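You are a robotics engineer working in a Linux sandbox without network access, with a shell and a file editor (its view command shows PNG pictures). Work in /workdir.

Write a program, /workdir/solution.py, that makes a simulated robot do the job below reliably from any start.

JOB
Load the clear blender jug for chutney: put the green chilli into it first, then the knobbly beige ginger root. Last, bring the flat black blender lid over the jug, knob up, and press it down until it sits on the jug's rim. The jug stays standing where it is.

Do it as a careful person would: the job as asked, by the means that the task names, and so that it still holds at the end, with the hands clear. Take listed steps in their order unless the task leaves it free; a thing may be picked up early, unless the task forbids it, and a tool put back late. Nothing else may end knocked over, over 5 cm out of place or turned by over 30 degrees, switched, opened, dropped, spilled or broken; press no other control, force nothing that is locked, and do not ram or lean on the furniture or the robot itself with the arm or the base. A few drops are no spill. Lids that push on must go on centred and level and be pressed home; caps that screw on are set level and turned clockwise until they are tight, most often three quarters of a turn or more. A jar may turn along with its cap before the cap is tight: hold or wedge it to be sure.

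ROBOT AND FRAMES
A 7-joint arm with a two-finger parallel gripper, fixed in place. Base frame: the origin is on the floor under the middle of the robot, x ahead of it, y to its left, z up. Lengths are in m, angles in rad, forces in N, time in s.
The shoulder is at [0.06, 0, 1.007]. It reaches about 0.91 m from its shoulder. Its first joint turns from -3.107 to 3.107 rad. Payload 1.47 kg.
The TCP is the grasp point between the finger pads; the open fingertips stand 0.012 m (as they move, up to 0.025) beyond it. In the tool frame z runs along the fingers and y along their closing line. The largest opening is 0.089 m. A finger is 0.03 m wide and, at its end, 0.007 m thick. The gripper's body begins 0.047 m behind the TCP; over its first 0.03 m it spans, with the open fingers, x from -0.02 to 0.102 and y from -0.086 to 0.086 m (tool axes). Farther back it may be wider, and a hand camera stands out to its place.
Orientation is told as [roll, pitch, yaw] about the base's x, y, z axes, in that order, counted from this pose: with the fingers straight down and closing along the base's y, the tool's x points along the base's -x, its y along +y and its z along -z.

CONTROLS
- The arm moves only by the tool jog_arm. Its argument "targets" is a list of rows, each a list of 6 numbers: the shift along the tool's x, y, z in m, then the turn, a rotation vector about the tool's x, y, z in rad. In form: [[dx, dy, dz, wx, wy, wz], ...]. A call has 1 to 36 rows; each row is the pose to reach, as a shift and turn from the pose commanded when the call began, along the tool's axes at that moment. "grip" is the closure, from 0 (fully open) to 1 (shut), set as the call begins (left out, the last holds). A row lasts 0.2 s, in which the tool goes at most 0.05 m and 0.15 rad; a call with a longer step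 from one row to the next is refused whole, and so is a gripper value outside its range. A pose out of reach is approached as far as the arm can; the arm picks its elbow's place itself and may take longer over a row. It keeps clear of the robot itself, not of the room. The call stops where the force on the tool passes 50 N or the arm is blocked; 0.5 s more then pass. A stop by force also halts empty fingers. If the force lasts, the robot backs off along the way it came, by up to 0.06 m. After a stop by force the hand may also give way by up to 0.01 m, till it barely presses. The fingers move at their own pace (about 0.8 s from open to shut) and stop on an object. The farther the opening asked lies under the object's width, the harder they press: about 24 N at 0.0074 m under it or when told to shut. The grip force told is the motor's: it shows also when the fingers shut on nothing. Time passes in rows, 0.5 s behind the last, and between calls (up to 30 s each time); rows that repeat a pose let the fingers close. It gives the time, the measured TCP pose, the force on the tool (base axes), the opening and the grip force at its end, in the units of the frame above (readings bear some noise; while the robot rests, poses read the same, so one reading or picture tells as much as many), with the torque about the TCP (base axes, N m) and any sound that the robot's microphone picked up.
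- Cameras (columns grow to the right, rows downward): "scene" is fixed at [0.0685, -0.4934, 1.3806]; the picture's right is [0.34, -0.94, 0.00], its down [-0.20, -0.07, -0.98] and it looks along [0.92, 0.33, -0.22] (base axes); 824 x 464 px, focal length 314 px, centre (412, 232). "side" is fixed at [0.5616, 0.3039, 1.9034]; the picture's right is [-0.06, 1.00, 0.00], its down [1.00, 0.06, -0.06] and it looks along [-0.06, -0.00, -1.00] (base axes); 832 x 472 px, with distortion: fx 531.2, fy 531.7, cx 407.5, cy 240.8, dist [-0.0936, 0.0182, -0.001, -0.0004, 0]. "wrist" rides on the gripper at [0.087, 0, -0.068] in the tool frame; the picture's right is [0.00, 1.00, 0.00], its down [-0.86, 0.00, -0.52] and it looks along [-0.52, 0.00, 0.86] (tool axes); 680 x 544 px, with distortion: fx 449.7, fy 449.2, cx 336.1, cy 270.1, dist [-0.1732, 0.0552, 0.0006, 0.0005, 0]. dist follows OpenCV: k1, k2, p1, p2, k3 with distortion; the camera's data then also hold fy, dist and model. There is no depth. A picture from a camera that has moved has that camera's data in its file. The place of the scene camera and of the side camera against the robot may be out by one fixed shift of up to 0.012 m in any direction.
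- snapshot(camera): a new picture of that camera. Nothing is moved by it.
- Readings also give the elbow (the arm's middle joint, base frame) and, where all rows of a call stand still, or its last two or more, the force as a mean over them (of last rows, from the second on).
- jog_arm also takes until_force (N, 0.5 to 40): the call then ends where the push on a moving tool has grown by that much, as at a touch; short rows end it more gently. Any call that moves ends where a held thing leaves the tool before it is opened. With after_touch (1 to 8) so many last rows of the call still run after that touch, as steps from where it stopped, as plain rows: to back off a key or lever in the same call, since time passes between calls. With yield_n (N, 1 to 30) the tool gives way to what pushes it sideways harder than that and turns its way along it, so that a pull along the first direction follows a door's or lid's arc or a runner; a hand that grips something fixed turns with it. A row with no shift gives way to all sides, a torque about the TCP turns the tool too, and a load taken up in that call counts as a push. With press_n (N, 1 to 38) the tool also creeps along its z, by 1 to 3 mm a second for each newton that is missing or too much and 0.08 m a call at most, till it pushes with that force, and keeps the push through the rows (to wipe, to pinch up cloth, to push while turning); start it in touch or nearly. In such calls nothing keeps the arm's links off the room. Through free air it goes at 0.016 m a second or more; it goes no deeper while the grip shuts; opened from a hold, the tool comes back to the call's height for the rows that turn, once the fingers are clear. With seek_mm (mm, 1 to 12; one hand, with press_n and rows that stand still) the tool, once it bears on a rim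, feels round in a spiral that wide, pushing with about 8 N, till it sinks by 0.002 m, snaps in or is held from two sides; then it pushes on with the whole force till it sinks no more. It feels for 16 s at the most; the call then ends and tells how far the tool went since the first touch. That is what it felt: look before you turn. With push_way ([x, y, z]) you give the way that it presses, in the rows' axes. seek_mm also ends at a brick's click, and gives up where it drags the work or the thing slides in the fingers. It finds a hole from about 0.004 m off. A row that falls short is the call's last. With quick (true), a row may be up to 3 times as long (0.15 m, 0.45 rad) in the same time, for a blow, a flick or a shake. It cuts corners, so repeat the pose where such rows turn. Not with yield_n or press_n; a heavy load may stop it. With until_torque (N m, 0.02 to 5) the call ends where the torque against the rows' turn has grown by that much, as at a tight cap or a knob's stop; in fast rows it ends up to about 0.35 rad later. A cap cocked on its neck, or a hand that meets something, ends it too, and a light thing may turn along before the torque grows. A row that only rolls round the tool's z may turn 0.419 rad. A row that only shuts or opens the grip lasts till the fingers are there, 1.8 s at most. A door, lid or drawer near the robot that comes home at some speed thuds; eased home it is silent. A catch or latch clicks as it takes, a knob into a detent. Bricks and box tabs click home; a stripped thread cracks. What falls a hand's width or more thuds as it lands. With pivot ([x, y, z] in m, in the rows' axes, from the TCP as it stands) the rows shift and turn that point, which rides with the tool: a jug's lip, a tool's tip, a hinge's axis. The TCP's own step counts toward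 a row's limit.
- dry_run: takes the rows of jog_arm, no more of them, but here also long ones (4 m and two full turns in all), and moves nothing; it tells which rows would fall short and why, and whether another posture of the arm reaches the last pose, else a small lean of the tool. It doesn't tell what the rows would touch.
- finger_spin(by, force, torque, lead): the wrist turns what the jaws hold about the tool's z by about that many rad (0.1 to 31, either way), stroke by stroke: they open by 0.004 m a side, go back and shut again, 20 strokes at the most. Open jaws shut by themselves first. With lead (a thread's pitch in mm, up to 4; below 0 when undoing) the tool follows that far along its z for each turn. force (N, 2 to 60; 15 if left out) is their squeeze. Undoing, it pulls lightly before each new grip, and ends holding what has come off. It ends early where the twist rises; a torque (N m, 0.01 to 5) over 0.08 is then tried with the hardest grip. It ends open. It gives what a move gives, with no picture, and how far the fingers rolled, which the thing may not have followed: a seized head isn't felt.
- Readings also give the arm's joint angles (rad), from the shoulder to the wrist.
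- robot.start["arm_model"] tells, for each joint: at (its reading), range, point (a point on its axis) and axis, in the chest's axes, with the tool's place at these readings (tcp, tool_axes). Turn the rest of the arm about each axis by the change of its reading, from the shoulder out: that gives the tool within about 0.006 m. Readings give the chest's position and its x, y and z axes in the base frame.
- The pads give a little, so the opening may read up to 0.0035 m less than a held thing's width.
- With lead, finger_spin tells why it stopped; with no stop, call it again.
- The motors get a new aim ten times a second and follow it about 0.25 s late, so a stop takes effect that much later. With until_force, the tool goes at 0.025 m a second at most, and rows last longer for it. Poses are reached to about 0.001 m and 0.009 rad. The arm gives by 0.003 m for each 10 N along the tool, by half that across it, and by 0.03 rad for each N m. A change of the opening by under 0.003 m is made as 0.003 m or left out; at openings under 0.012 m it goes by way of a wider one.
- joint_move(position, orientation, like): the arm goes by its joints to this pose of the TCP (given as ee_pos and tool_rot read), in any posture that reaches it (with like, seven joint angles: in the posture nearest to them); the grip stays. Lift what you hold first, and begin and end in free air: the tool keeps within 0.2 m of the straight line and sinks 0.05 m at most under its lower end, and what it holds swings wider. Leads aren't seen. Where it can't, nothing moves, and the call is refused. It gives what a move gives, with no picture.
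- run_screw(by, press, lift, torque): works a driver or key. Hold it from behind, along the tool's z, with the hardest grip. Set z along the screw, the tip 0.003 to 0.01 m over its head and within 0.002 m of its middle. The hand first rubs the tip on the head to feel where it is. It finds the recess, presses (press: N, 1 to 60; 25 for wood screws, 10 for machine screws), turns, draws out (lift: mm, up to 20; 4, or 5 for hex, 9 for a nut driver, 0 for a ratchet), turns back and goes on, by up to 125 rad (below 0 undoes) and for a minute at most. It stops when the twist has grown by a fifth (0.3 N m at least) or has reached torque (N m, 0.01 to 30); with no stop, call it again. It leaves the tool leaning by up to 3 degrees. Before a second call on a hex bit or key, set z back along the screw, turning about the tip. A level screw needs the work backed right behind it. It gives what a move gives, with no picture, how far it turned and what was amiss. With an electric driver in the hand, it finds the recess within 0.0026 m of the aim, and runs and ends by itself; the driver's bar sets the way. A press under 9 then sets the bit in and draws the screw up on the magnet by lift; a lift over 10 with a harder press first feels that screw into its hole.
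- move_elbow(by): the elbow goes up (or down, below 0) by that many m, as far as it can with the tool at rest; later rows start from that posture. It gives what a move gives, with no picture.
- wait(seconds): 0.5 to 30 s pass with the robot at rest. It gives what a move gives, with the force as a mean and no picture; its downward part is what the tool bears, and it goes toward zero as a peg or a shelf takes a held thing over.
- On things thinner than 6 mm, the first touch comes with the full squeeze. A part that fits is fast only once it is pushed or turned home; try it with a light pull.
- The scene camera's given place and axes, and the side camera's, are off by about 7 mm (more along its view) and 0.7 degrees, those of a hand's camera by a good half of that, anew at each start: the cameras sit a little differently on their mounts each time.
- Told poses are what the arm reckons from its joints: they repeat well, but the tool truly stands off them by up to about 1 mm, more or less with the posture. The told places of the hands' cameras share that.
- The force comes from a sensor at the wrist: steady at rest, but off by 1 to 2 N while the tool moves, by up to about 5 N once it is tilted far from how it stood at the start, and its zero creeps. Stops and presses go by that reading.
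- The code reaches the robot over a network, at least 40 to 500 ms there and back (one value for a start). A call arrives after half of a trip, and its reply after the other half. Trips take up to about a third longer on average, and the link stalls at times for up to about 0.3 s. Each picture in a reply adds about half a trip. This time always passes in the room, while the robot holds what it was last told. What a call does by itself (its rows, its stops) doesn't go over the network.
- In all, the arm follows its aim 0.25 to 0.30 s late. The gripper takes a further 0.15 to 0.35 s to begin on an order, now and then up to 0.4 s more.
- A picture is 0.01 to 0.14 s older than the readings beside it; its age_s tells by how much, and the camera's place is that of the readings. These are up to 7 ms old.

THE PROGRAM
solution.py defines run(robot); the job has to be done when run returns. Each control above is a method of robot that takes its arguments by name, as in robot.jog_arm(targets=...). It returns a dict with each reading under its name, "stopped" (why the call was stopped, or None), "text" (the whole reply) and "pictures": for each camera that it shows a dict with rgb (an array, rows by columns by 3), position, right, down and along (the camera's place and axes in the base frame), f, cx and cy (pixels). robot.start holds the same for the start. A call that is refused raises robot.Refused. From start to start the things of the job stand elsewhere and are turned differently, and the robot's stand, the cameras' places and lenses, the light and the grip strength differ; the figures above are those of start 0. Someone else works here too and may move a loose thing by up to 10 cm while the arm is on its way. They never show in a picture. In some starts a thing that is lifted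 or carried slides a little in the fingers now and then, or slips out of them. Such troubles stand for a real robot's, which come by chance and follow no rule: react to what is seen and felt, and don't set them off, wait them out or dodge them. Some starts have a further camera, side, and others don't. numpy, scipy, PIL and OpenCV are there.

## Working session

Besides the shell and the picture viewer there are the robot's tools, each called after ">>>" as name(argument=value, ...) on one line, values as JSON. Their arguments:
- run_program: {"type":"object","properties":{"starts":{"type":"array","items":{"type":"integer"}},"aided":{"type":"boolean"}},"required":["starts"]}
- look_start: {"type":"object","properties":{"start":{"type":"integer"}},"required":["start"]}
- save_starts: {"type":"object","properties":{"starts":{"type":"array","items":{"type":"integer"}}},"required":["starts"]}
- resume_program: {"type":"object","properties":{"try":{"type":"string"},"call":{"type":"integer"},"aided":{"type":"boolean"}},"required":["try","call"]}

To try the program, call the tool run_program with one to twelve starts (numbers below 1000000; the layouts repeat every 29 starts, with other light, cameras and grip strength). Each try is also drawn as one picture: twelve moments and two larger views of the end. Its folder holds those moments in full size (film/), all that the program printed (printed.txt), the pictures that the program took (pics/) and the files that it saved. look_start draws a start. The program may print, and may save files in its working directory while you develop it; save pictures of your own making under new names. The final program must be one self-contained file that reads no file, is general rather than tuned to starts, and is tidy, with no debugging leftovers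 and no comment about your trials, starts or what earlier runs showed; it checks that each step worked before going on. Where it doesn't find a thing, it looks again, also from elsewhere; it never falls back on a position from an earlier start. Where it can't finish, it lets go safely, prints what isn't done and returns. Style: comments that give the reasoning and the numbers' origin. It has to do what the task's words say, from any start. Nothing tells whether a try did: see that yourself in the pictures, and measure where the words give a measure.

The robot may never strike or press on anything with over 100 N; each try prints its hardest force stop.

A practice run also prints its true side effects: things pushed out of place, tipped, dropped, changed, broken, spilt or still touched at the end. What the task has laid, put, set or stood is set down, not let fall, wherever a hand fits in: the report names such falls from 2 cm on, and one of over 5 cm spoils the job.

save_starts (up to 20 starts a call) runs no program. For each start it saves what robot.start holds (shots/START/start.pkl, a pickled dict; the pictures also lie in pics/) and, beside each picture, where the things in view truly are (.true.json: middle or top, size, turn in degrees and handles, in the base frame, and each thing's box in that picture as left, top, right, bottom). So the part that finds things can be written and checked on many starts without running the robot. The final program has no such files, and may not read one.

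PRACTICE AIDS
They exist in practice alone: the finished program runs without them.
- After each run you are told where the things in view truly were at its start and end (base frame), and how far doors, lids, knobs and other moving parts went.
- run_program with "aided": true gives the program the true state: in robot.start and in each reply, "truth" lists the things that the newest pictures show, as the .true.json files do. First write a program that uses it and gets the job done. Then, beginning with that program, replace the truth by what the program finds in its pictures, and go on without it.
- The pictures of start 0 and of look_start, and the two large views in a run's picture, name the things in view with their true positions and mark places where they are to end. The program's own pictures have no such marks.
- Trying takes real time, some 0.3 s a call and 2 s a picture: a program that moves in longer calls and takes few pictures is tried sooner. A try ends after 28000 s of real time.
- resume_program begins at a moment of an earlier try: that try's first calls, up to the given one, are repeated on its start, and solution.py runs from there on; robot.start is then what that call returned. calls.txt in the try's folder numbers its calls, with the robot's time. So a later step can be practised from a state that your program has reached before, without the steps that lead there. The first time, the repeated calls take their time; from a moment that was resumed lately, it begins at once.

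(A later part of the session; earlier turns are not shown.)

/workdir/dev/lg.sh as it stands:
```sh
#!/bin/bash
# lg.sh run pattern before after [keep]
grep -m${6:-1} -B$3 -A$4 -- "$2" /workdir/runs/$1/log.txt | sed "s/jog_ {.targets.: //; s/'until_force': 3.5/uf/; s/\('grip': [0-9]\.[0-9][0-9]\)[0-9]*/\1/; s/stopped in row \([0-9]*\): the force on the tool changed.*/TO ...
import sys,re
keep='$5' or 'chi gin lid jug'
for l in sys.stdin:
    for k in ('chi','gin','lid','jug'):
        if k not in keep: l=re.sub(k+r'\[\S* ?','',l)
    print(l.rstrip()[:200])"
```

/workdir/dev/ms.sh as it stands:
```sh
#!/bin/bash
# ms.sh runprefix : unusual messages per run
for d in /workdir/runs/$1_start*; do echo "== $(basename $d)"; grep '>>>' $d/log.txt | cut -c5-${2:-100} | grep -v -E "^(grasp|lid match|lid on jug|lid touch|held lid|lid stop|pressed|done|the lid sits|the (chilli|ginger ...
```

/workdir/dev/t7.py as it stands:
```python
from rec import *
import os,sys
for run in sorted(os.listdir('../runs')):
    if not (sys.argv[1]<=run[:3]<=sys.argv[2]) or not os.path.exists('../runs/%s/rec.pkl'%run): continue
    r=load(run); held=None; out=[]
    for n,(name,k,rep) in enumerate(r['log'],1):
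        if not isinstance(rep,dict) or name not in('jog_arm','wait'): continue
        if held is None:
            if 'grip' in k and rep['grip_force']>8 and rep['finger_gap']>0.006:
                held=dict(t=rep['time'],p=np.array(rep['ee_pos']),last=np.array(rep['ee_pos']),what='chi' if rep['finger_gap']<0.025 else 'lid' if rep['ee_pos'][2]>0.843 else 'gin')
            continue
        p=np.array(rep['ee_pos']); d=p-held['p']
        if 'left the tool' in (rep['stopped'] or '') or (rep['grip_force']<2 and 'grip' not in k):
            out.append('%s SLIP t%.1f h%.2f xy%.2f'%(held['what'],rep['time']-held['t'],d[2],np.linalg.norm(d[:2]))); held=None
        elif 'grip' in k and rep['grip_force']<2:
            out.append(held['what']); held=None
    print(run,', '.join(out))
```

>>> run_program(starts=[64,65,66,67,68,69,70,71], aided=true)

```text
start 64: the program ran to its end; ended at 164 s after 90 calls; force stops 0; side effects: none; picture: runs/036_start64/film.png
truly, at the start (base frame, m): chilli middle [0.423, 0.19, 0.81], turned 143.0 degrees; blender jug middle [0.577, 0.267, 0.903], turned -48.0 degrees; ginger root middle [0.454, 0.424, 0.814], turned -83.0 degrees; blender lid middle [0.652, 0.03, 0.819], turned 158.0 degrees
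truly, at the end (base frame, m): chilli middle [0.565, 0.295, 0.851], turned -130.0 degrees; blender jug middle [0.577, 0.267, 0.903], turned -48.0 degrees; ginger root middle [0.55, 0.288, 0.861], turned -154.0 degrees; blender lid middle [0.56, 0.287, 1.012], turned -175.0 degrees; tongs middle [0.735, 0.276, 0.815], turned -42.0 degrees
truly, parts that move: right burner knob turns from 0 (shut) to 170 (open) degrees: 0 at the start, 0 to 0 on the way, 0 at the end; middle burner knob turns from 0 (shut) to 170 (open) degrees: 0 at the start, 0 to 0 on the way, 0 at the end; right pot cupboard door turns from 0 (shut) to 108 (open) degrees: 0 at the start, 0 to 0 on the way, 0 at the end; left pot cupboard door turns from 0 (shut) to 108 (open) degrees: 0 at the start, 0 to 0 on the way, 0 at the end; top right drawers drawer slides from 0 (shut) to 475 (open) mm: 0 at the start, 0 to 0 on the way, 0 at the end
done: the chilli and the ginger are in the jug and its lid is on

start 65: the program ran to its end; ended at 198 s after 87 calls; force stops 0; side effects: none; picture: runs/036_start65/film.png
truly, at the start (base frame, m): chilli middle [0.462, 0.26, 0.81], turned 139.0 degrees; blender jug middle [0.59, 0.343, 0.903], turned -45.0 degrees; ginger root middle [0.35, 0.649, 0.814], turned -160.0 degrees; blender lid middle [0.667, 0.083, 0.819], turned 165.0 degrees
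truly, at the end (base frame, m): chilli middle [0.569, 0.38, 0.853], turned -138.0 degrees; blender jug middle [0.59, 0.343, 0.903], turned -45.0 degrees; ginger root middle [0.572, 0.355, 0.854], turned 52.0 degrees; blender lid middle [0.572, 0.361, 1.012], turned -168.0 degrees; tongs middle [0.771, 0.311, 0.815], turned -42.0 degrees; oil spoon middle [0.753, 0.4, 0.807], turned 127.0 degrees; right burner knob middle [0.61, 0.575, 0.881], turned to 0.0 degrees (shut 0.0, open 170.0)
truly, parts that move: right burner knob turns from 0 (shut) to 170 (open) degrees: 0 at the start, 0 to 0 on the way, 0 at the end; middle burner knob turns from 0 (shut) to 170 (open) degrees: 0 at the start, 0 to 0 on the way, 0 at the end; left pot cupboard door turns from 0 (shut) to 108 (open) degrees: 0 at the start, 0 to 0 on the way, 0 at the end; right pot cupboard door turns from 0 (shut) to 108 (open) degrees: 0 at the start, 0 to 0 on the way, 0 at the end; left burner knob turns from 0 (shut) to 170 (open) degrees: 0 at the start, 0 to 0 on the way, 0 at the end; top right drawers drawer slides from 0 (shut) to 475 (open) mm: 0 at the start, 0 to 0 on the way, 0 at the end
done: the chilli and the ginger are in the jug and its lid is on

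start 66: the program ran to its end; ended at 185 s after 100 calls; force stops 0; side effects: none; picture: runs/036_start66/film.png
truly, at the start (base frame, m): chilli middle [0.395, 0.397, 0.81], turned -61.0 degrees; blender jug middle [0.59, 0.343, 0.903], turned -45.0 degrees; ginger root middle [0.276, 0.489, 0.814], turned -70.0 degrees; blender lid middle [0.718, 0.038, 0.819], turned 124.0 degrees
truly, at the end (base frame, m): chilli middle [0.59, 0.355, 0.852], turned -138.0 degrees; blender jug middle [0.59, 0.343, 0.903], turned -45.0 degrees; ginger root middle [0.568, 0.375, 0.85], turned -157.0 degrees; blender lid middle [0.572, 0.36, 1.012], turned 156.0 degrees; tongs middle [0.771, 0.311, 0.815], turned -42.0 degrees; oil spoon middle [0.753, 0.4, 0.807], turned 127.0 degrees; right burner knob middle [0.61, 0.575, 0.881], turned to 0.0 degrees (shut 0.0, open 170.0)
truly, parts that move: right burner knob turns from 0 (shut) to 170 (open) degrees: 0 at the start, 0 to 0 on the way, 0 at the end; middle burner knob turns from 0 (shut) to 170 (open) degrees: 0 at the start, 0 to 0 on the way, 0 at the end; left pot cupboard door turns from 0 (shut) to 108 (open) degrees: 0 at the start, 0 to 0 on the way, 0 at the end; left burner knob turns from 0 (shut) to 170 (open) degrees: 0 at the start, 0 to 0 on the way, 0 at the end; top right drawers drawer slides from 0 (shut) to 475 (open) mm: 0 at the start, 0 to 0 on the way, 0 at the end; second right drawers drawer slides from 0 (shut) to 475 (open) mm: 0 at the start, 0 to 0 on the way, 0 at the end; kitchen scale tare button slides from 0 (shut) to 2 (open) mm: -0 at the start, -0 to -0 on the way, -0 at the end
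done: the chilli and the ginger are in the jug and its lid is on

start 67: the program ran to its end; ended at 162 s after 92 calls; force stops 0; side effects: none; picture: runs/036_start67/film.png
truly, at the start (base frame, m): chilli middle [0.537, 0.166, 0.81], turned 124.0 degrees; blender jug middle [0.59, 0.343, 0.903], turned -45.0 degrees; ginger root middle [0.314, 0.453, 0.814], turned 160.0 degrees; blender lid middle [0.701, 0.051, 0.819], turned -179.0 degrees
truly, at the end (base frame, m): chilli middle [0.583, 0.363, 0.851], turned -131.0 degrees; blender jug middle [0.59, 0.343, 0.903], turned -45.0 degrees; ginger root middle [0.565, 0.375, 0.851], turned -143.0 degrees; blender lid middle [0.572, 0.359, 1.012], turned -157.0 degrees; tongs middle [0.771, 0.311, 0.815], turned -42.0 degrees; oil spoon middle [0.753, 0.4, 0.807], turned 127.0 degrees; right burner knob middle [0.61, 0.575, 0.881], turned to 0.0 degrees (shut 0.0, open 170.0)
truly, parts that move: right burner knob turns from 0 (shut) to 170 (open) degrees: 0 at the start, 0 to 0 on the way, 0 at the end; middle burner knob turns from 0 (shut) to 170 (open) degrees: 0 at the start, 0 to 0 on the way, 0 at the end; right pot cupboard door turns from 0 (shut) to 108 (open) degrees: 0 at the start, 0 to 0 on the way, 0 at the end; left pot cupboard door turns from 0 (shut) to 108 (open) degrees: 0 at the start, 0 to 0 on the way, 0 at the end; left burner knob turns from 0 (shut) to 170 (open) degrees: 0 at the start, 0 to 0 on the way, 0 at the end; top right drawers drawer slides from 0 (shut) to 475 (open) mm: 0 at the start, 0 to 0 on the way, 0 at the end; second right drawers drawer slides from 0 (shut) to 475 (open) mm: 0 at the start, 0 to 0 on the way, 0 at the end
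done: the chilli and the ginger are in the jug and its lid is on

start 68: the program ran to its end; ended at 213 s after 111 calls; force stops 0; side effects: none; picture: runs/036_start68/film.png
truly, at the start (base frame, m): chilli middle [0.459, 0.146, 0.809], turned -14.0 degrees; blender jug middle [0.555, 0.308, 0.903], turned -45.0 degrees; ginger root middle [0.344, 0.354, 0.814], turned 2.0 degrees; blender lid middle [0.666, 0.068, 0.819], turned -163.0 degrees
truly, at the end (base frame, m): chilli middle [0.54, 0.335, 0.852], turned 56.0 degrees; blender jug middle [0.555, 0.308, 0.903], turned -45.0 degrees; ginger root middle [0.543, 0.309, 0.851], turned 25.0 degrees; blender lid middle [0.537, 0.327, 1.012], turned -120.0 degrees; tongs middle [0.735, 0.276, 0.815], turned -42.0 degrees; oil spoon middle [0.718, 0.364, 0.807], turned 127.0 degrees; right burner knob middle [0.574, 0.54, 0.881], turned to 0.0 degrees (shut 0.0, open 170.0)
truly, parts that move: right burner knob turns from 0 (shut) to 170 (open) degrees: 0 at the start, 0 to 0 on the way, 0 at the end; middle burner knob turns from 0 (shut) to 170 (open) degrees: 0 at the start, 0 to 0 on the way, 0 at the end; right pot cupboard door turns from 0 (shut) to 108 (open) degrees: 0 at the start, 0 to 0 on the way, 0 at the end; left pot cupboard door turns from 0 (shut) to 108 (open) degrees: 0 at the start, 0 to 0 on the way, 0 at the end; kitchen scale tare button slides from 0 (shut) to 2 (open) mm: -0 at the start, -0 to -0 on the way, -0 at the end
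done: the chilli and the ginger are in the jug and its lid is on

start 69: the program ran to its end; ended at 195 s after 104 calls; force stops 0; side effects: none; picture: runs/036_start69/film.png
truly, at the start (base frame, m): chilli middle [0.484, 0.186, 0.81], turned 113.0 degrees; blender jug middle [0.508, 0.331, 0.903], turned 134.0 degrees; ginger root middle [0.278, 0.477, 0.814], turned 143.0 degrees; blender lid middle [0.672, 0.157, 0.819], turned 51.0 degrees
truly, at the end (base frame, m): chilli middle [0.532, 0.32, 0.85], turned -147.0 degrees; blender jug middle [0.508, 0.331, 0.903], turned 134.0 degrees; ginger root middle [0.534, 0.298, 0.851], turned 29.0 degrees; blender lid middle [0.527, 0.313, 1.012], turned -6.0 degrees
truly, parts that move: right burner knob turns from 0 (shut) to 170 (open) degrees: 0 at the start, 0 to 0 on the way, 0 at the end; middle burner knob turns from 0 (shut) to 170 (open) degrees: 0 at the start, 0 to 0 on the way, 0 at the end; right pot cupboard door turns from 0 (shut) to 108 (open) degrees: 0 at the start, 0 to 0 on the way, 0 at the end; left pot cupboard door turns from 0 (shut) to 108 (open) degrees: 0 at the start, 0 to 0 on the way, 0 at the end; left burner knob turns from 0 (shut) to 170 (open) degrees: 0 at the start, 0 to 0 on the way, 0 at the end; spice rack drawer slides from 0 (shut) to 70 (open) mm: 0 at the start, 0 to 0 on the way, 0 at the end
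done: the chilli and the ginger are in the jug and its lid is on

start 70: the program ran to its end; ended at 188 s after 104 calls; force stops 0; side effects: none; picture: runs/036_start70/film.png
truly, at the start (base frame, m): chilli middle [0.319, 0.393, 0.81], turned 127.0 degrees; blender jug middle [0.555, 0.379, 0.903], turned -45.0 degrees; ginger root middle [0.259, 0.675, 0.814], turned -93.0 degrees; blender lid middle [0.644, 0.106, 0.819], turned 171.0 degrees
truly, at the end (base frame, m): chilli middle [0.541, 0.405, 0.852], turned 56.0 degrees; blender jug middle [0.555, 0.379, 0.903], turned -45.0 degrees; ginger root middle [0.521, 0.41, 0.854], turned -119.0 degrees; blender lid middle [0.539, 0.397, 1.012], turned -156.0 degrees; tongs middle [0.735, 0.347, 0.815], turned -42.0 degrees; oil spoon middle [0.718, 0.435, 0.807], turned 127.0 degrees; right burner knob middle [0.574, 0.611, 0.881], turned to 0.0 degrees (shut 0.0, open 170.0); paprika jar middle [0.944, 0.386, 1.045], turned -135.0 degrees
truly, parts that move: right burner knob turns from 0 (shut) to 170 (open) degrees: 0 at the start, 0 to 0 on the way, 0 at the end; left pot cupboard door turns from 0 (shut) to 108 (open) degrees: 0 at the start, 0 to 0 on the way, 0 at the end; top right drawers drawer slides from 0 (shut) to 475 (open) mm: 0 at the start, 0 to 0 on the way, 0 at the end; right pot cupboard door turns from 0 (shut) to 108 (open) degrees: 0 at the start, 0 to 0 on the way, 0 at the end; second right drawers drawer slides from 0 (shut) to 475 (open) mm: 0 at the start, 0 to 0 on the way, 0 at the end
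done: the chilli and the ginger are in the jug and its lid is on

start 71: the program ran to its end; ended at 176 s after 88 calls; force stops 0; side effects: none; picture: runs/036_start71/film.png
truly, at the start (base frame, m): chilli middle [0.711, 0.275, 0.81], turned -33.0 degrees; blender jug middle [0.555, 0.379, 0.903], turned -45.0 degrees; ginger root middle [0.224, 0.663, 0.814], turned 170.0 degrees; blender lid middle [0.68, 0.089, 0.819], turned 68.0 degrees
truly, at the end (base frame, m): chilli middle [0.545, 0.402, 0.853], turned 58.0 degrees; blender jug middle [0.555, 0.379, 0.903], turned -45.0 degrees; ginger root middle [0.525, 0.412, 0.853], turned -131.0 degrees; blender lid middle [0.537, 0.396, 1.012], turned 100.0 degrees; tongs middle [0.735, 0.347, 0.815], turned -42.0 degrees; oil spoon middle [0.718, 0.435, 0.807], turned 127.0 degrees; right burner knob middle [0.574, 0.611, 0.881], turned to 0.0 degrees (shut 0.0, open 170.0)
truly, parts that move: right burner knob turns from 0 (shut) to 170 (open) degrees: 0 at the start, 0 to 0 on the way, 0 at the end; spice rack drawer slides from 0 (shut) to 70 (open) mm: 0 at the start, 0 to 0 on the way, 0 at the end; top right drawers drawer slides from 0 (shut) to 475 (open) mm: 0 at the start, 0 to 0 on the way, 0 at the end; middle burner knob turns from 0 (shut) to 170 (open) degrees: 0 at the start, 0 to 0 on the way, 0 at the end; left burner knob turns from 0 (shut) to 170 (open) degrees: 0 at the start, 0 to 0 on the way, 0 at the end; gas regulator knob turns from 0 (shut) to 90 (open) degrees: 90 at the start, 90 to 90 on the way, 90 at the end; second right drawers drawer slides from 0 (shut) to 475 (open) mm: 0 at the start, 0 to 0 on the way, 0 at the end; right pot cupboard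 door turns from 0 (shut) to 108 (open) degrees: 0 at the start, 0 to 0 on the way, 0 at the end
done: the chilli and the ginger are in the jug and its lid is on
```

```bash
cd /workdir && dev/ms.sh 036 120 | paste -sd' ' | sed 's/ == /\n/g'; cd dev; python3 t7.py 035 036 | grep SLIP
```

```text
== 036_start64
036_start65
036_start66 the lid isn't where it was
036_start67
036_start68 the fingers didn't close on the lid's knob the jug may have been moved
036_start69 the fingers didn't close on the lid's knob
036_start70 row 3: the held thing left the tool
036_start71
035_start58 chi, gin SLIP t6.3 h0.13 xy0.08, gin SLIP t1.4 h0.05 xy0.00, gin, lid
035_start59 chi, gin SLIP t1.3 h0.05 xy0.00, gin SLIP t1.4 h0.05 xy0.00, gin, lid
035_start60 chi, gin, lid SLIP t2.1 h0.05 xy0.00, lid
036_start70 chi, gin SLIP t2.0 h0.05 xy0.01, gin, lid
```

>>> run_program(starts=[72,73,74,75,76,77,78,79], aided=true)

```text
start 72: the program ran to its end; ended at 167 s after 93 calls; force stops 0; side effects: none; picture: runs/037_start72/film.png
truly, at the start (base frame, m): chilli middle [0.544, 0.245, 0.81], turned -13.0 degrees; blender jug middle [0.467, 0.476, 0.903], turned 144.0 degrees; ginger root middle [0.169, 0.521, 0.814], turned -45.0 degrees; blender lid middle [0.67, 0.074, 0.819], turned 41.0 degrees
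truly, at the end (base frame, m): chilli middle [0.493, 0.47, 0.853], turned 68.0 degrees; blender jug middle [0.467, 0.476, 0.903], turned 144.0 degrees; ginger root middle [0.471, 0.465, 0.85], turned -96.0 degrees; blender lid middle [0.486, 0.461, 1.012], turned 84.0 degrees; right burner knob middle [0.574, 0.611, 0.881], turned to 0.0 degrees (shut 0.0, open 170.0); tongs middle [0.735, 0.347, 0.815], turned -42.0 degrees; oil spoon middle [0.718, 0.435, 0.807], turned 127.0 degrees
truly, parts that move: right burner knob turns from 0 (shut) to 170 (open) degrees: 0 at the start, 0 to 0 on the way, 0 at the end; right pot cupboard door turns from 0 (shut) to 108 (open) degrees: 0 at the start, 0 to 0 on the way, 0 at the end; middle burner knob turns from 0 (shut) to 170 (open) degrees: 0 at the start, 0 to 0 on the way, 0 at the end; left burner knob turns from 0 (shut) to 170 (open) degrees: 0 at the start, 0 to 0 on the way, 0 at the end; left pot cupboard door turns from 0 (shut) to 108 (open) degrees: 0 at the start, 0 to 0 on the way, 0 at the end; top right drawers drawer slides from 0 (shut) to 475 (open) mm: 0 at the start, 0 to 0 on the way, 0 at the end
done: the chilli and the ginger are in the jug and its lid is on

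start 73: the program ran to its end; ended at 193 s after 109 calls; force stops 0; side effects: none; picture: runs/037_start73/film.png
truly, at the start (base frame, m): chilli middle [0.558, 0.237, 0.81], turned 141.0 degrees; blender jug middle [0.626, 0.308, 0.903], turned -45.0 degrees; ginger root middle [0.377, 0.503, 0.814], turned -86.0 degrees; blender lid middle [0.725, 0.07, 0.819], turned -9.0 degrees
truly, at the end (base frame, m): chilli middle [0.612, 0.342, 0.851], turned -159.0 degrees; blender jug middle [0.626, 0.308, 0.903], turned -45.0 degrees; ginger root middle [0.614, 0.316, 0.85], turned -172.0 degrees; blender lid middle [0.608, 0.325, 1.012], turned 16.0 degrees; tongs middle [0.806, 0.276, 0.815], turned -42.0 degrees; oil spoon middle [0.788, 0.364, 0.807], turned 127.0 degrees; right burner knob middle [0.645, 0.54, 0.881], turned to 0.0 degrees (shut 0.0, open 170.0)
truly, parts that move: right burner knob turns from 0 (shut) to 170 (open) degrees: 0 at the start, 0 to 0 on the way, 0 at the end; middle burner knob turns from 0 (shut) to 170 (open) degrees: 0 at the start, 0 to 0 on the way, 0 at the end; right pot cupboard door turns from 0 (shut) to 108 (open) degrees: 0 at the start, 0 to 0 on the way, 0 at the end; left pot cupboard door turns from 0 (shut) to 108 (open) degrees: 0 at the start, 0 to 0 on the way, 0 at the end; left burner knob turns from 0 (shut) to 170 (open) degrees: 0 at the start, 0 to 0 on the way, 0 at the end; top right drawers drawer slides from 0 (shut) to 475 (open) mm: 0 at the start, 0 to 0 on the way, 0 at the end; second right drawers drawer slides from 0 (shut) to 475 (open) mm: 0 at the start, 0 to 0 on the way, 0 at the end
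done: the chilli and the ginger are in the jug and its lid is on

start 74: the program ran to its end; ended at 240 s after 120 calls; force stops 0; side effects: none; picture: runs/037_start74/film.png
truly, at the start (base frame, m): chilli middle [0.424, 0.215, 0.81], turned 0.0 degrees; blender jug middle [0.555, 0.308, 0.903], turned -45.0 degrees; ginger root middle [0.241, 0.448, 0.814], turned -35.0 degrees; blender lid middle [0.673, 0.092, 0.819], turned -60.0 degrees
truly, at the end (base frame, m): chilli middle [0.552, 0.324, 0.851], turned -140.0 degrees; blender jug middle [0.555, 0.308, 0.903], turned -45.0 degrees; ginger root middle [0.532, 0.338, 0.85], turned -155.0 degrees; blender lid middle [0.537, 0.326, 1.012], turned -34.0 degrees; tongs middle [0.735, 0.276, 0.815], turned -42.0 degrees; oil spoon middle [0.718, 0.364, 0.807], turned 127.0 degrees; right burner knob middle [0.574, 0.54, 0.881], turned to 0.0 degrees (shut 0.0, open 170.0)
truly, parts that move: right burner knob turns from 0 (shut) to 170 (open) degrees: 0 at the start, 0 to 0 on the way, 0 at the end; middle burner knob turns from 0 (shut) to 170 (open) degrees: 0 at the start, 0 to 0 on the way, 0 at the end; right pot cupboard door turns from 0 (shut) to 108 (open) degrees: 0 at the start, 0 to 0 on the way, 0 at the end; left pot cupboard door turns from 0 (shut) to 108 (open) degrees: 0 at the start, 0 to 0 on the way, 0 at the end; left burner knob turns from 0 (shut) to 170 (open) degrees: 0 at the start, 0 to 0 on the way, 0 at the end; top right drawers drawer slides from 0 (shut) to 475 (open) mm: 0 at the start, 0 to 0 on the way, 0 at the end; second right drawers drawer slides from 0 (shut) to 475 (open) mm: 0 at the start, 0 to 0 on the way, 0 at the end
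done: the chilli and the ginger are in the jug and its lid is on

start 75: the program ran to its end; ended at 210 s after 122 calls; force stops 0; side effects: none; picture: runs/037_start75/film.png
truly, at the start (base frame, m): chilli middle [0.611, 0.32, 0.81], turned 40.0 degrees; blender jug middle [0.482, 0.442, 0.903], turned -134.0 degrees; ginger root middle [0.363, 0.531, 0.814], turned 160.0 degrees; blender lid middle [0.685, 0.093, 0.819], turned -67.0 degrees
truly, at the end (base frame, m): chilli middle [0.508, 0.466, 0.852], turned 57.0 degrees; blender jug middle [0.482, 0.442, 0.903], turned -134.0 degrees; ginger root middle [0.498, 0.451, 0.861], turned 50.0 degrees; blender lid middle [0.498, 0.46, 1.012], turned 2.0 degrees; right burner knob middle [0.574, 0.611, 0.881], turned to 0.0 degrees (shut 0.0, open 170.0); tongs middle [0.735, 0.347, 0.815], turned -42.0 degrees; oil spoon middle [0.718, 0.435, 0.807], turned 127.0 degrees
truly, parts that move: right burner knob turns from 0 (shut) to 170 (open) degrees: 0 at the start, 0 to 0 on the way, 0 at the end; kitchen scale tare button slides from 0 (shut) to 2 (open) mm: -0 at the start, -0 to -0 on the way, -0 at the end
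done: the chilli and the ginger are in the jug and its lid is on

start 76: the program ran to its end; ended at 154 s after 89 calls; force stops 0; side effects: none; picture: runs/037_start76/film.png
truly, at the start (base frame, m): chilli middle [0.404, 0.336, 0.81], turned -14.0 degrees; blender jug middle [0.626, 0.308, 0.903], turned -45.0 degrees; ginger root middle [0.465, 0.436, 0.814], turned -119.0 degrees; blender lid middle [0.73, 0.119, 0.819], turned -51.0 degrees
truly, at the end (base frame, m): chilli middle [0.609, 0.338, 0.853], turned 44.0 degrees; blender jug middle [0.626, 0.308, 0.903], turned -45.0 degrees; ginger root middle [0.616, 0.314, 0.851], turned -171.0 degrees; blender lid middle [0.607, 0.325, 1.012], turned -34.0 degrees; tongs middle [0.806, 0.276, 0.815], turned -42.0 degrees; oil spoon middle [0.788, 0.364, 0.807], turned 127.0 degrees; right burner knob middle [0.645, 0.54, 0.881], turned to 0.0 degrees (shut 0.0, open 170.0)
truly, parts that move: right burner knob turns from 0 (shut) to 170 (open) degrees: 0 at the start, 0 to 0 on the way, 0 at the end; middle burner knob turns from 0 (shut) to 170 (open) degrees: 0 at the start, 0 to 0 on the way, 0 at the end; left pot cupboard door turns from 0 (shut) to 108 (open) degrees: 0 at the start, 0 to 0 on the way, 0 at the end; top right drawers drawer slides from 0 (shut) to 475 (open) mm: 0 at the start, 0 to 0 on the way, 0 at the end; spice rack drawer slides from 0 (shut) to 70 (open) mm: 0 at the start, 0 to 0 on the way, 0 at the end; right pot cupboard door turns from 0 (shut) to 108 (open) degrees: 0 at the start, 0 to 0 on the way, 0 at the end
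done: the chilli and the ginger are in the jug and its lid is on

start 77: the program ran to its end; ended at 165 s after 90 calls; force stops 0; side effects: none; picture: runs/037_start77/film.png
truly, at the start (base frame, m): chilli middle [0.497, 0.243, 0.81], turned -125.0 degrees; blender jug middle [0.371, 0.378, 0.903], turned -13.0 degrees; ginger root middle [0.18, 0.449, 0.814], turned -106.0 degrees; blender lid middle [0.704, 0.006, 0.819], turned 64.0 degrees
truly, at the end (base frame, m): chilli middle [0.356, 0.371, 0.85], turned 178.0 degrees; blender jug middle [0.371, 0.378, 0.903], turned -13.0 degrees; ginger root middle [0.334, 0.395, 0.851], turned -136.0 degrees; blender lid middle [0.347, 0.384, 1.012], turned 117.0 degrees; right burner knob middle [0.574, 0.54, 0.881], turned to 0.0 degrees (shut 0.0, open 170.0)
truly, parts that move: right burner knob turns from 0 (shut) to 170 (open) degrees: 0 at the start, 0 to 0 on the way, 0 at the end; middle burner knob turns from 0 (shut) to 170 (open) degrees: 0 at the start, 0 to 0 on the way, 0 at the end; left burner knob turns from 0 (shut) to 170 (open) degrees: 0 at the start, 0 to 0 on the way, 0 at the end
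done: the chilli and the ginger are in the jug and its lid is on

start 78: the program ran to its end; ended at 168 s after 89 calls; force stops 0; side effects: none; picture: runs/037_start78/film.png
truly, at the start (base frame, m): chilli middle [0.486, 0.14, 0.81], turned 158.0 degrees; blender jug middle [0.555, 0.308, 0.903], turned -45.0 degrees; ginger root middle [0.407, 0.441, 0.814], turned 72.0 degrees; blender lid middle [0.676, -0.028, 0.819], turned 46.0 degrees
truly, at the end (base frame, m): chilli middle [0.535, 0.343, 0.852], turned -139.0 degrees; blender jug middle [0.555, 0.308, 0.903], turned -45.0 degrees; ginger root middle [0.541, 0.318, 0.855], turned 58.0 degrees; blender lid middle [0.538, 0.327, 1.012], turned 83.0 degrees; tongs middle [0.735, 0.276, 0.815], turned -42.0 degrees; oil spoon middle [0.718, 0.364, 0.807], turned 127.0 degrees; right burner knob middle [0.574, 0.54, 0.881], turned to 0.0 degrees (shut 0.0, open 170.0)
truly, parts that move: right burner knob turns from 0 (shut) to 170 (open) degrees: 0 at the start, 0 to 0 on the way, 0 at the end; middle burner knob turns from 0 (shut) to 170 (open) degrees: 0 at the start, 0 to 0 on the way, 0 at the end; right pot cupboard door turns from 0 (shut) to 108 (open) degrees: 0 at the start, 0 to 0 on the way, 0 at the end; left pot cupboard door turns from 0 (shut) to 108 (open) degrees: 0 at the start, 0 to 0 on the way, 0 at the end; top right drawers drawer slides from 0 (shut) to 475 (open) mm: 0 at the start, 0 to 0 on the way, 0 at the end; second right drawers drawer slides from 0 (shut) to 475 (open) mm: 0 at the start, 0 to 0 on the way, 0 at the end
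done: the chilli and the ginger are in the jug and its lid is on

start 79: the program ran to its end; ended at 166 s after 92 calls; force stops 0; side effects: none; picture: runs/037_start79/film.png
truly, at the start (base frame, m): chilli middle [0.418, 0.294, 0.81], turned -86.0 degrees; blender jug middle [0.424, 0.475, 0.903], turned 134.0 degrees; ginger root middle [0.238, 0.467, 0.814], turned -18.0 degrees; blender lid middle [0.679, 0.102, 0.819], turned -86.0 degrees
truly, at the end (base frame, m): chilli middle [0.445, 0.466, 0.853], turned 66.0 degrees; blender jug middle [0.424, 0.475, 0.903], turned 134.0 degrees; ginger root middle [0.446, 0.44, 0.851], turned 24.0 degrees; blender lid middle [0.441, 0.456, 1.012], turned -48.0 degrees; right burner knob middle [0.61, 0.575, 0.881], turned to 0.0 degrees (shut 0.0, open 170.0)
truly, parts that move: right burner knob turns from 0 (shut) to 170 (open) degrees: 0 at the start, 0 to 0 on the way, 0 at the end; middle burner knob turns from 0 (shut) to 170 (open) degrees: 0 at the start, 0 to 0 on the way, 0 at the end; left pot cupboard door turns from 0 (shut) to 108 (open) degrees: 0 at the start, 0 to 0 on the way, 0 at the end; right pot cupboard door turns from 0 (shut) to 108 (open) degrees: 0 at the start, 0 to 0 on the way, 0 at the end; left burner knob turns from 0 (shut) to 170 (open) degrees: 0 at the start, 0 to 0 on the way, 0 at the end; top right drawers drawer slides from 0 (shut) to 475 (open) mm: 0 at the start, 0 to 0 on the way, 0 at the end; second right drawers drawer slides from 0 (shut) to 475 (open) mm: 0 at the start, 0 to 0 on the way, 0 at the end
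done: the chilli and the ginger are in the jug and its lid is on
```

```bash
cd /workdir && dev/ms.sh 037 120 | paste -sd' ' | sed 's/ == /\n/g'; for s in 68 69; do dev/lg.sh 036_start$s "didn't close" 7 7 "lid" 1 | sed 's/ q\[[^]]*\]//' | cut -c1-140; echo; done
```

```text
== 037_start72
037_start73 the fingers had no good hold on the chilli
037_start74 row 1: the held thing left the tool row 14: the held thing left the tool
037_start75 row 23: the held thing left the tool row 7: the held thing left the tool
037_start76
037_start77
037_start78
037_start79
65 7} 137.7 [0.6666,0.0698,0.9015] [0.002,0.107,-3.027] F[-0.1,-0.4,0.0] gap 0.0676
66 snap   lid[0.666,0.068,0.819]/-163.0/0
67 2} 139.4 [0.6658,0.0686,0.87] [0.002,0.097,-3.026] F[0.0,-0.3,-0.2] gap 0.0676
68 10,uf} 142.3 [0.6661,0.0678,0.8518] [-0.007,0.1,-3.028] F[-0.1,-0.4,0.3] gap 0.0676
69 1,'grip': 1.0} 144.1 [0.6661,0.0678,0.8521] [-0.007,0.1,-3.026] F[0.0,-0.4,0.0] gap 0.0
70 1,'grip': 0.23} 146.2 [0.6662,0.068,0.8522] [-0.007,0.1,-3.028] F[0.2,-0.3,0.2] gap 0.0676
71 3} 147.6 [0.6659,0.0692,0.9016] [0.002,0.096,-3.027] F[0.0,-0.2,0.1] gap 0.0676
>>> the fingers didn't close on the lid's knob
72 wait {'seconds': 1.0} 149.5 [0.6659,0.0691,0.9013] [0.002,0.096,-3.027] F[0.0,-0.1,0.0] gap 0.0676
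73 7} 151.7 [0.6203,0.0639,1.1014] [0.0,0.487,-3.03] F[-0.3,-0.3,-0.1] gap 0.0676
74 1,'grip': 0.0} 153.4 [0.6205,0.0638,1.1013] [0.0,0.487,-3.03] F[-0.1,-0.3,-0.2] gap 0.0887
75 snap   lid[0.663,0.148,0.819]/-163.0/0
76 3} 155.7 [0.6191,0.138,1.1009] [0.0,0.485,-2.901] F[-0.2,-0.3,0.1] gap 0.0887
77 snap   lid[0.663,0.148,0.819]/-163.0/0
>>> the jug may have been moved

65 7} 135.2 [0.6736,0.1558,0.8998] [0.0,0.103,-2.892] F[0.4,0.8,0.0] gap 0.0675
66 snap   lid[0.672,0.157,0.819]/51.0/0
67 2} 136.6 [0.6722,0.1561,0.8684] [0.0,0.098,-2.892] F[-0.1,0.6,-0.4] gap 0.0675
68 10,uf} 139.3 [0.6723,0.1557,0.8501] [-0.002,0.098,-2.892] F[0.0,0.5,0.1] gap 0.0675
69 1,'grip': 1.0} 141.0 [0.6724,0.155,0.8505] [-0.004,0.099,-2.892] F[-0.2,0.1,1.3] gap 0.0
70 1,'grip': 0.23} 142.7 [0.6722,0.1554,0.85] [-0.002,0.099,-2.89] F[-0.5,0.6,-0.4] gap 0.0685
71 3} 144.0 [0.6726,0.1556,0.9004] [0.002,0.105,-2.894] F[-0.2,0.4,-0.4] gap 0.0685
>>> the fingers didn't close on the lid's knob
72 wait {'seconds': 1.0} 145.6 [0.6726,0.1554,0.9003] [0.002,0.105,-2.895] F[0.2,0.4,-0.3] gap 0.0685
73 7} 147.9 [0.6287,0.1454,1.0996] [0.003,0.478,-2.894] F[0.1,0.7,-0.1] gap 0.0685
74 1,'grip': 0.0} 149.4 [0.6288,0.1449,1.0996] [0.003,0.478,-2.896] F[-0.2,1.0,0.1] gap 0.0888
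75 snap   lid[0.643,0.233,0.819]/50.0/0
76 3} 151.4 [0.601,0.2157,1.0999] [0.0,0.489,-2.763] F[-0.5,0.6,0.2] gap 0.0888
77 snap   lid[0.643,0.233,0.819]/50.0/0
78 dry_ {'targets': 9} every row is in reach
```

```bash
cd /workdir && dev/lg.sh 037_start73 "no good hold" 12 5 "chi" 1 | sed 's/ q\[[^]]*\]//' | cut -c1-120
```

```text
21 dry_ {'targets': 9} every row is in reach
22 1,'grip': 0.59} 51.8 [0.5184,0.2186,1.0995] [0.002,0.485,-2.695] F[-0.3,-0.2,0.1] gap 0.0353
23 18} 56.0 [0.6031,0.1994,0.8712] [-0.002,0.604,-0.691] F[0.0,0.0,0.1] gap 0.0353
24 snap   chi[0.558,0.237,0.81]/141.0/0
25 17,uf} 60.2 [0.5826,0.2177,0.8311] [0.0,0.595,-0.682] F[-0.1,0.1,-0.1] gap 0.0353
26 snap   chi[0.558,0.237,0.81]/141.0/0
27 1,'grip': 0.85} 61.8 [0.5826,0.2176,0.8311] [0.0,0.595,-0.682] F[-0.1,0.1,0.0] gap 0.0125
28 1,'grip': 0.89} 63.3 [0.5826,0.2176,0.8311] [0.0,0.595,-0.682] F[-0.2,0.0,-0.1] gap 0.0112
29 1} 64.6 [0.5827,0.2175,0.8331] [0.0,0.595,-0.682] F[-0.2,0.3,-0.1] gap 0.0116
30 11,uf} 67.5 [0.5541,0.1763,0.8331] [0.0,0.595,-0.684] F[0.1,0.1,0.1] gap 0.0116
31 1,'grip': 0.59} 68.7 [0.5541,0.1762,0.8332] [0.0,0.595,-0.683] F[0.2,0.1,0.1] gap 0.0363
32 3} 69.9 [0.5758,0.1578,0.8745] [0.0,0.595,-0.684] F[-0.1,0.1,0.2] gap 0.0363
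>>> the fingers had no good hold on the chilli
33 wait {'seconds': 1.0} 71.4 [0.5756,0.158,0.8744] [0.0,0.595,-0.684] F[-0.2,0.1,0.1] gap 0.0363
34 18} 75.9 [0.5184,0.2184,1.1003] [-0.002,0.485,-2.706] F[-0.1,-0.1,-0.1] gap 0.0363
35 1,'grip': 0.0} 77.7 [0.5181,0.2184,1.0994] [-0.002,0.485,-2.704] F[-0.1,-0.1,0.3] gap 0.0888
36 snap   chi[0.53,0.196,0.81]/142.0/0
37 3} 79.3 [0.487,0.1789,1.0994] [-0.002,0.487,-2.738] F[0.0,-0.3,0.2] gap 0.0888
```

>>> run_program(starts=[80,81,82,83,84,85,86], aided=true)

```text
start 80: the program ran to its end; ended at 145 s after 85 calls; force stops 0; side effects: none; picture: runs/038_start80/film.png
truly, at the start (base frame, m): chilli middle [0.462, 0.29, 0.81], turned 165.0 degrees; blender jug middle [0.555, 0.379, 0.903], turned -45.0 degrees; ginger root middle [0.3, 0.407, 0.814], turned 175.0 degrees; blender lid middle [0.668, 0.101, 0.819], turned -16.0 degrees
truly, at the end (base frame, m): chilli middle [0.552, 0.383, 0.853], turned -162.0 degrees; blender jug middle [0.555, 0.379, 0.903], turned -45.0 degrees; ginger root middle [0.529, 0.406, 0.849], turned -138.0 degrees; blender lid middle [0.536, 0.396, 1.012], turned 15.0 degrees; tongs middle [0.735, 0.347, 0.815], turned -42.0 degrees; oil spoon middle [0.718, 0.435, 0.807], turned 127.0 degrees; right burner knob middle [0.574, 0.611, 0.881], turned to 0.0 degrees (shut 0.0, open 170.0)
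truly, parts that move: right burner knob turns from 0 (shut) to 170 (open) degrees: 0 at the start, 0 to 0 on the way, 0 at the end; right pot cupboard door turns from 0 (shut) to 108 (open) degrees: 0 at the start, 0 to 0 on the way, 0 at the end; left pot cupboard door turns from 0 (shut) to 108 (open) degrees: 0 at the start, 0 to 0 on the way, 0 at the end; middle burner knob turns from 0 (shut) to 170 (open) degrees: 0 at the start, 0 to 0 on the way, 0 at the end; top right drawers drawer slides from 0 (shut) to 475 (open) mm: 0 at the start, 0 to 0 on the way, 0 at the end; second right drawers drawer slides from 0 (shut) to 475 (open) mm: 0 at the start, 0 to 0 on the way, 0 at the end
done: the chilli and the ginger are in the jug and its lid is on

start 81: the program ran to its end; ended at 206 s after 99 calls; force stops 0; side effects: none; picture: runs/038_start81/film.png
truly, at the start (base frame, m): chilli middle [0.53, 0.272, 0.81], turned -25.0 degrees; blender jug middle [0.388, 0.43, 0.903], turned -100.0 degrees; ginger root middle [0.165, 0.523, 0.814], turned -31.0 degrees; blender lid middle [0.687, 0.07, 0.819], turned -36.0 degrees
truly, at the end (base frame, m): chilli middle [0.374, 0.463, 0.853], turned 92.0 degrees; blender jug middle [0.388, 0.43, 0.903], turned -100.0 degrees; ginger root middle [0.398, 0.44, 0.849], turned 33.0 degrees; blender lid middle [0.394, 0.457, 1.012], turned 9.0 degrees; right burner knob middle [0.61, 0.575, 0.881], turned to 0.0 degrees (shut 0.0, open 170.0)
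truly, parts that move: right burner knob turns from 0 (shut) to 170 (open) degrees: 0 at the start, 0 to 0 on the way, 0 at the end; middle burner knob turns from 0 (shut) to 170 (open) degrees: 0 at the start, 0 to 0 on the way, 0 at the end; left burner knob turns from 0 (shut) to 170 (open) degrees: 0 at the start, 0 to 0 on the way, 0 at the end; top right drawers drawer slides from 0 (shut) to 475 (open) mm: 0 at the start, 0 to 0 on the way, 0 at the end
done: the chilli and the ginger are in the jug and its lid is on

start 82: the program ran to its end; ended at 196 s after 90 calls; force stops 0; side effects: none; picture: runs/038_start82/film.png
truly, at the start (base frame, m): chilli middle [0.31, 0.376, 0.809], turned 92.0 degrees; blender jug middle [0.516, 0.322, 0.903], turned -5.0 degrees; ginger root middle [0.371, 0.609, 0.814], turned 68.0 degrees; blender lid middle [0.65, 0.131, 0.819], turned -139.0 degrees
truly, at the end (base frame, m): chilli middle [0.498, 0.332, 0.852], turned 45.0 degrees; blender jug middle [0.516, 0.322, 0.903], turned -5.0 degrees; ginger root middle [0.484, 0.306, 0.853], turned -10.0 degrees; blender lid middle [0.491, 0.324, 1.012], turned -115.0 degrees
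truly, parts that move: right burner knob turns from 0 (shut) to 170 (open) degrees: 0 at the start, 0 to 0 on the way, 0 at the end; middle burner knob turns from 0 (shut) to 170 (open) degrees: 0 at the start, 0 to 0 on the way, 0 at the end; left pot cupboard door turns from 0 (shut) to 108 (open) degrees: 0 at the start, 0 to 0 on the way, 0 at the end; left burner knob turns from 0 (shut) to 170 (open) degrees: 0 at the start, 0 to 0 on the way, 0 at the end; top right drawers drawer slides from 0 (shut) to 475 (open) mm: 0 at the start, 0 to 0 on the way, 0 at the end; right pot cupboard door turns from 0 (shut) to 108 (open) degrees: 0 at the start, 0 to 0 on the way, 0 at the end; second right drawers drawer slides from 0 (shut) to 475 (open) mm: 0 at the start, 0 to 0 on the way, 0 at the end
done: the chilli and the ginger are in the jug and its lid is on

start 83: the program ran to its end; ended at 163 s after 89 calls; force stops 0; side effects: none; picture: runs/038_start83/film.png
truly, at the start (base frame, m): chilli middle [0.369, 0.252, 0.81], turned 157.0 degrees; blender jug middle [0.495, 0.324, 0.903], turned -50.0 degrees; ginger root middle [0.208, 0.434, 0.814], turned 11.0 degrees; blender lid middle [0.657, 0.038, 0.819], turned 74.0 degrees
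truly, at the end (base frame, m): chilli middle [0.475, 0.362, 0.852], turned -140.0 degrees; blender jug middle [0.495, 0.324, 0.903], turned -50.0 degrees; ginger root middle [0.476, 0.338, 0.854], turned 52.0 degrees; blender lid middle [0.478, 0.343, 1.012], turned 109.0 degrees; tongs middle [0.735, 0.276, 0.815], turned -42.0 degrees; right burner knob middle [0.574, 0.54, 0.881], turned to 0.0 degrees (shut 0.0, open 170.0)
truly, parts that move: right burner knob turns from 0 (shut) to 170 (open) degrees: 0 at the start, 0 to 0 on the way, 0 at the end; middle burner knob turns from 0 (shut) to 170 (open) degrees: 0 at the start, 0 to 0 on the way, 0 at the end; left pot cupboard door turns from 0 (shut) to 108 (open) degrees: 0 at the start, 0 to 0 on the way, 0 at the end; right pot cupboard door turns from 0 (shut) to 108 (open) degrees: 0 at the start, 0 to 0 on the way, 0 at the end; left burner knob turns from 0 (shut) to 170 (open) degrees: 0 at the start, 0 to 0 on the way, 0 at the end; top right drawers drawer slides from 0 (shut) to 475 (open) mm: 0 at the start, 0 to 0 on the way, 0 at the end
done: the chilli and the ginger are in the jug and its lid is on

start 84: the program ran to its end; ended at 168 s after 96 calls; force stops 0; side effects: none; picture: runs/038_start84/film.png
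truly, at the start (base frame, m): chilli middle [0.372, 0.265, 0.81], turned 156.0 degrees; blender jug middle [0.519, 0.323, 0.903], turned -44.0 degrees; ginger root middle [0.228, 0.561, 0.814], turned 84.0 degrees; blender lid middle [0.678, 0.015, 0.819], turned 93.0 degrees
truly, at the end (base frame, m): chilli middle [0.509, 0.345, 0.85], turned -147.0 degrees; blender jug middle [0.519, 0.323, 0.903], turned -44.0 degrees; ginger root middle [0.498, 0.334, 0.859], turned 34.0 degrees; blender lid middle [0.501, 0.34, 1.012], turned 134.0 degrees; tongs middle [0.735, 0.276, 0.815], turned -42.0 degrees; right burner knob middle [0.574, 0.54, 0.881], turned to 0.0 degrees (shut 0.0, open 170.0); oil spoon middle [0.718, 0.364, 0.807], turned 127.0 degrees
truly, parts that move: right burner knob turns from 0 (shut) to 170 (open) degrees: 0 at the start, 0 to 0 on the way, 0 at the end; middle burner knob turns from 0 (shut) to 170 (open) degrees: 0 at the start, 0 to 0 on the way, 0 at the end; left pot cupboard door turns from 0 (shut) to 108 (open) degrees: 0 at the start, 0 to 0 on the way, 0 at the end; right pot cupboard door turns from 0 (shut) to 108 (open) degrees: 0 at the start, 0 to 0 on the way, 0 at the end; left burner knob turns from 0 (shut) to 170 (open) degrees: 0 at the start, 0 to 0 on the way, 0 at the end; top right drawers drawer slides from 0 (shut) to 475 (open) mm: 0 at the start, 0 to 0 on the way, 0 at the end; second right drawers drawer slides from 0 (shut) to 475 (open) mm: 0 at the start, 0 to 0 on the way, 0 at the end
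done: the chilli and the ginger are in the jug and its lid is on

start 85: the program ran to its end; ended at 190 s after 103 calls; force stops 0; side effects: none; picture: runs/038_start85/film.png
truly, at the start (base frame, m): chilli middle [0.501, 0.146, 0.81], turned -136.0 degrees; blender jug middle [0.555, 0.308, 0.903], turned -45.0 degrees; ginger root middle [0.409, 0.395, 0.814], turned 16.0 degrees; blender lid middle [0.672, 0.062, 0.819], turned 33.0 degrees
truly, at the end (base frame, m): chilli middle [0.539, 0.341, 0.852], turned -148.0 degrees; blender jug middle [0.555, 0.308, 0.903], turned -45.0 degrees; ginger root middle [0.538, 0.318, 0.855], turned 43.0 degrees; blender lid middle [0.538, 0.327, 1.012], turned 74.0 degrees; tongs middle [0.735, 0.276, 0.815], turned -42.0 degrees; oil spoon middle [0.718, 0.364, 0.807], turned 127.0 degrees; right burner knob middle [0.575, 0.54, 0.881], turned to 0.0 degrees (shut 0.0, open 170.0)
truly, parts that move: right burner knob turns from 0 (shut) to 170 (open) degrees: 0 at the start, 0 to 0 on the way, 0 at the end; middle burner knob turns from 0 (shut) to 170 (open) degrees: 0 at the start, 0 to 0 on the way, 0 at the end; right pot cupboard door turns from 0 (shut) to 108 (open) degrees: 0 at the start, 0 to 0 on the way, 0 at the end; left pot cupboard door turns from 0 (shut) to 108 (open) degrees: 0 at the start, 0 to 0 on the way, 0 at the end; top right drawers drawer slides from 0 (shut) to 475 (open) mm: 0 at the start, 0 to 0 on the way, 0 at the end; second right drawers drawer slides from 0 (shut) to 475 (open) mm: 0 at the start, 0 to 0 on the way, 0 at the end
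done: the chilli and the ginger are in the jug and its lid is on

start 86: the program ran to its end; ended at 244 s after 133 calls; force stops 0; side effects: none; picture: runs/038_start86/film.png
truly, at the start (base frame, m): chilli middle [0.762, 0.163, 0.81], turned 145.0 degrees; blender jug middle [0.59, 0.272, 0.903], turned -45.0 degrees; ginger root middle [0.368, 0.464, 0.814], turned 115.0 degrees; blender lid middle [0.735, -0.033, 0.819], turned 5.0 degrees
truly, at the end (base frame, m): chilli middle [0.587, 0.283, 0.852], turned -154.0 degrees; blender jug middle [0.59, 0.272, 0.903], turned -45.0 degrees; ginger root middle [0.566, 0.303, 0.85], turned -146.0 degrees; blender lid middle [0.573, 0.29, 1.012], turned 38.0 degrees; tongs middle [0.771, 0.241, 0.815], turned -42.0 degrees; oil spoon middle [0.753, 0.329, 0.807], turned 127.0 degrees; right burner knob middle [0.61, 0.505, 0.881], turned to 0.0 degrees (shut 0.0, open 170.0)
truly, parts that move: right burner knob turns from 0 (shut) to 170 (open) degrees: 0 at the start, 0 to 0 on the way, 0 at the end; middle burner knob turns from 0 (shut) to 170 (open) degrees: 0 at the start, 0 to 0 on the way, 0 at the end; spice rack drawer slides from 0 (shut) to 70 (open) mm: 0 at the start, 0 to 0 on the way, 0 at the end; top right drawers drawer slides from 0 (shut) to 475 (open) mm: 0 at the start, 0 to 0 on the way, 0 at the end; left burner knob turns from 0 (shut) to 170 (open) degrees: 0 at the start, 0 to 0 on the way, 0 at the end; left pot cupboard door turns from 0 (shut) to 108 (open) degrees: 0 at the start, 0 to 0 on the way, 0 at the end; second right drawers drawer slides from 0 (shut) to 475 (open) mm: 0 at the start, 0 to 0 on the way, 0 at the end; right pot cupboard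 door turns from 0 (shut) to 108 (open) degrees: 0 at the start, 0 to 0 on the way, 0 at the end
done: the chilli and the ginger are in the jug and its lid is on
```

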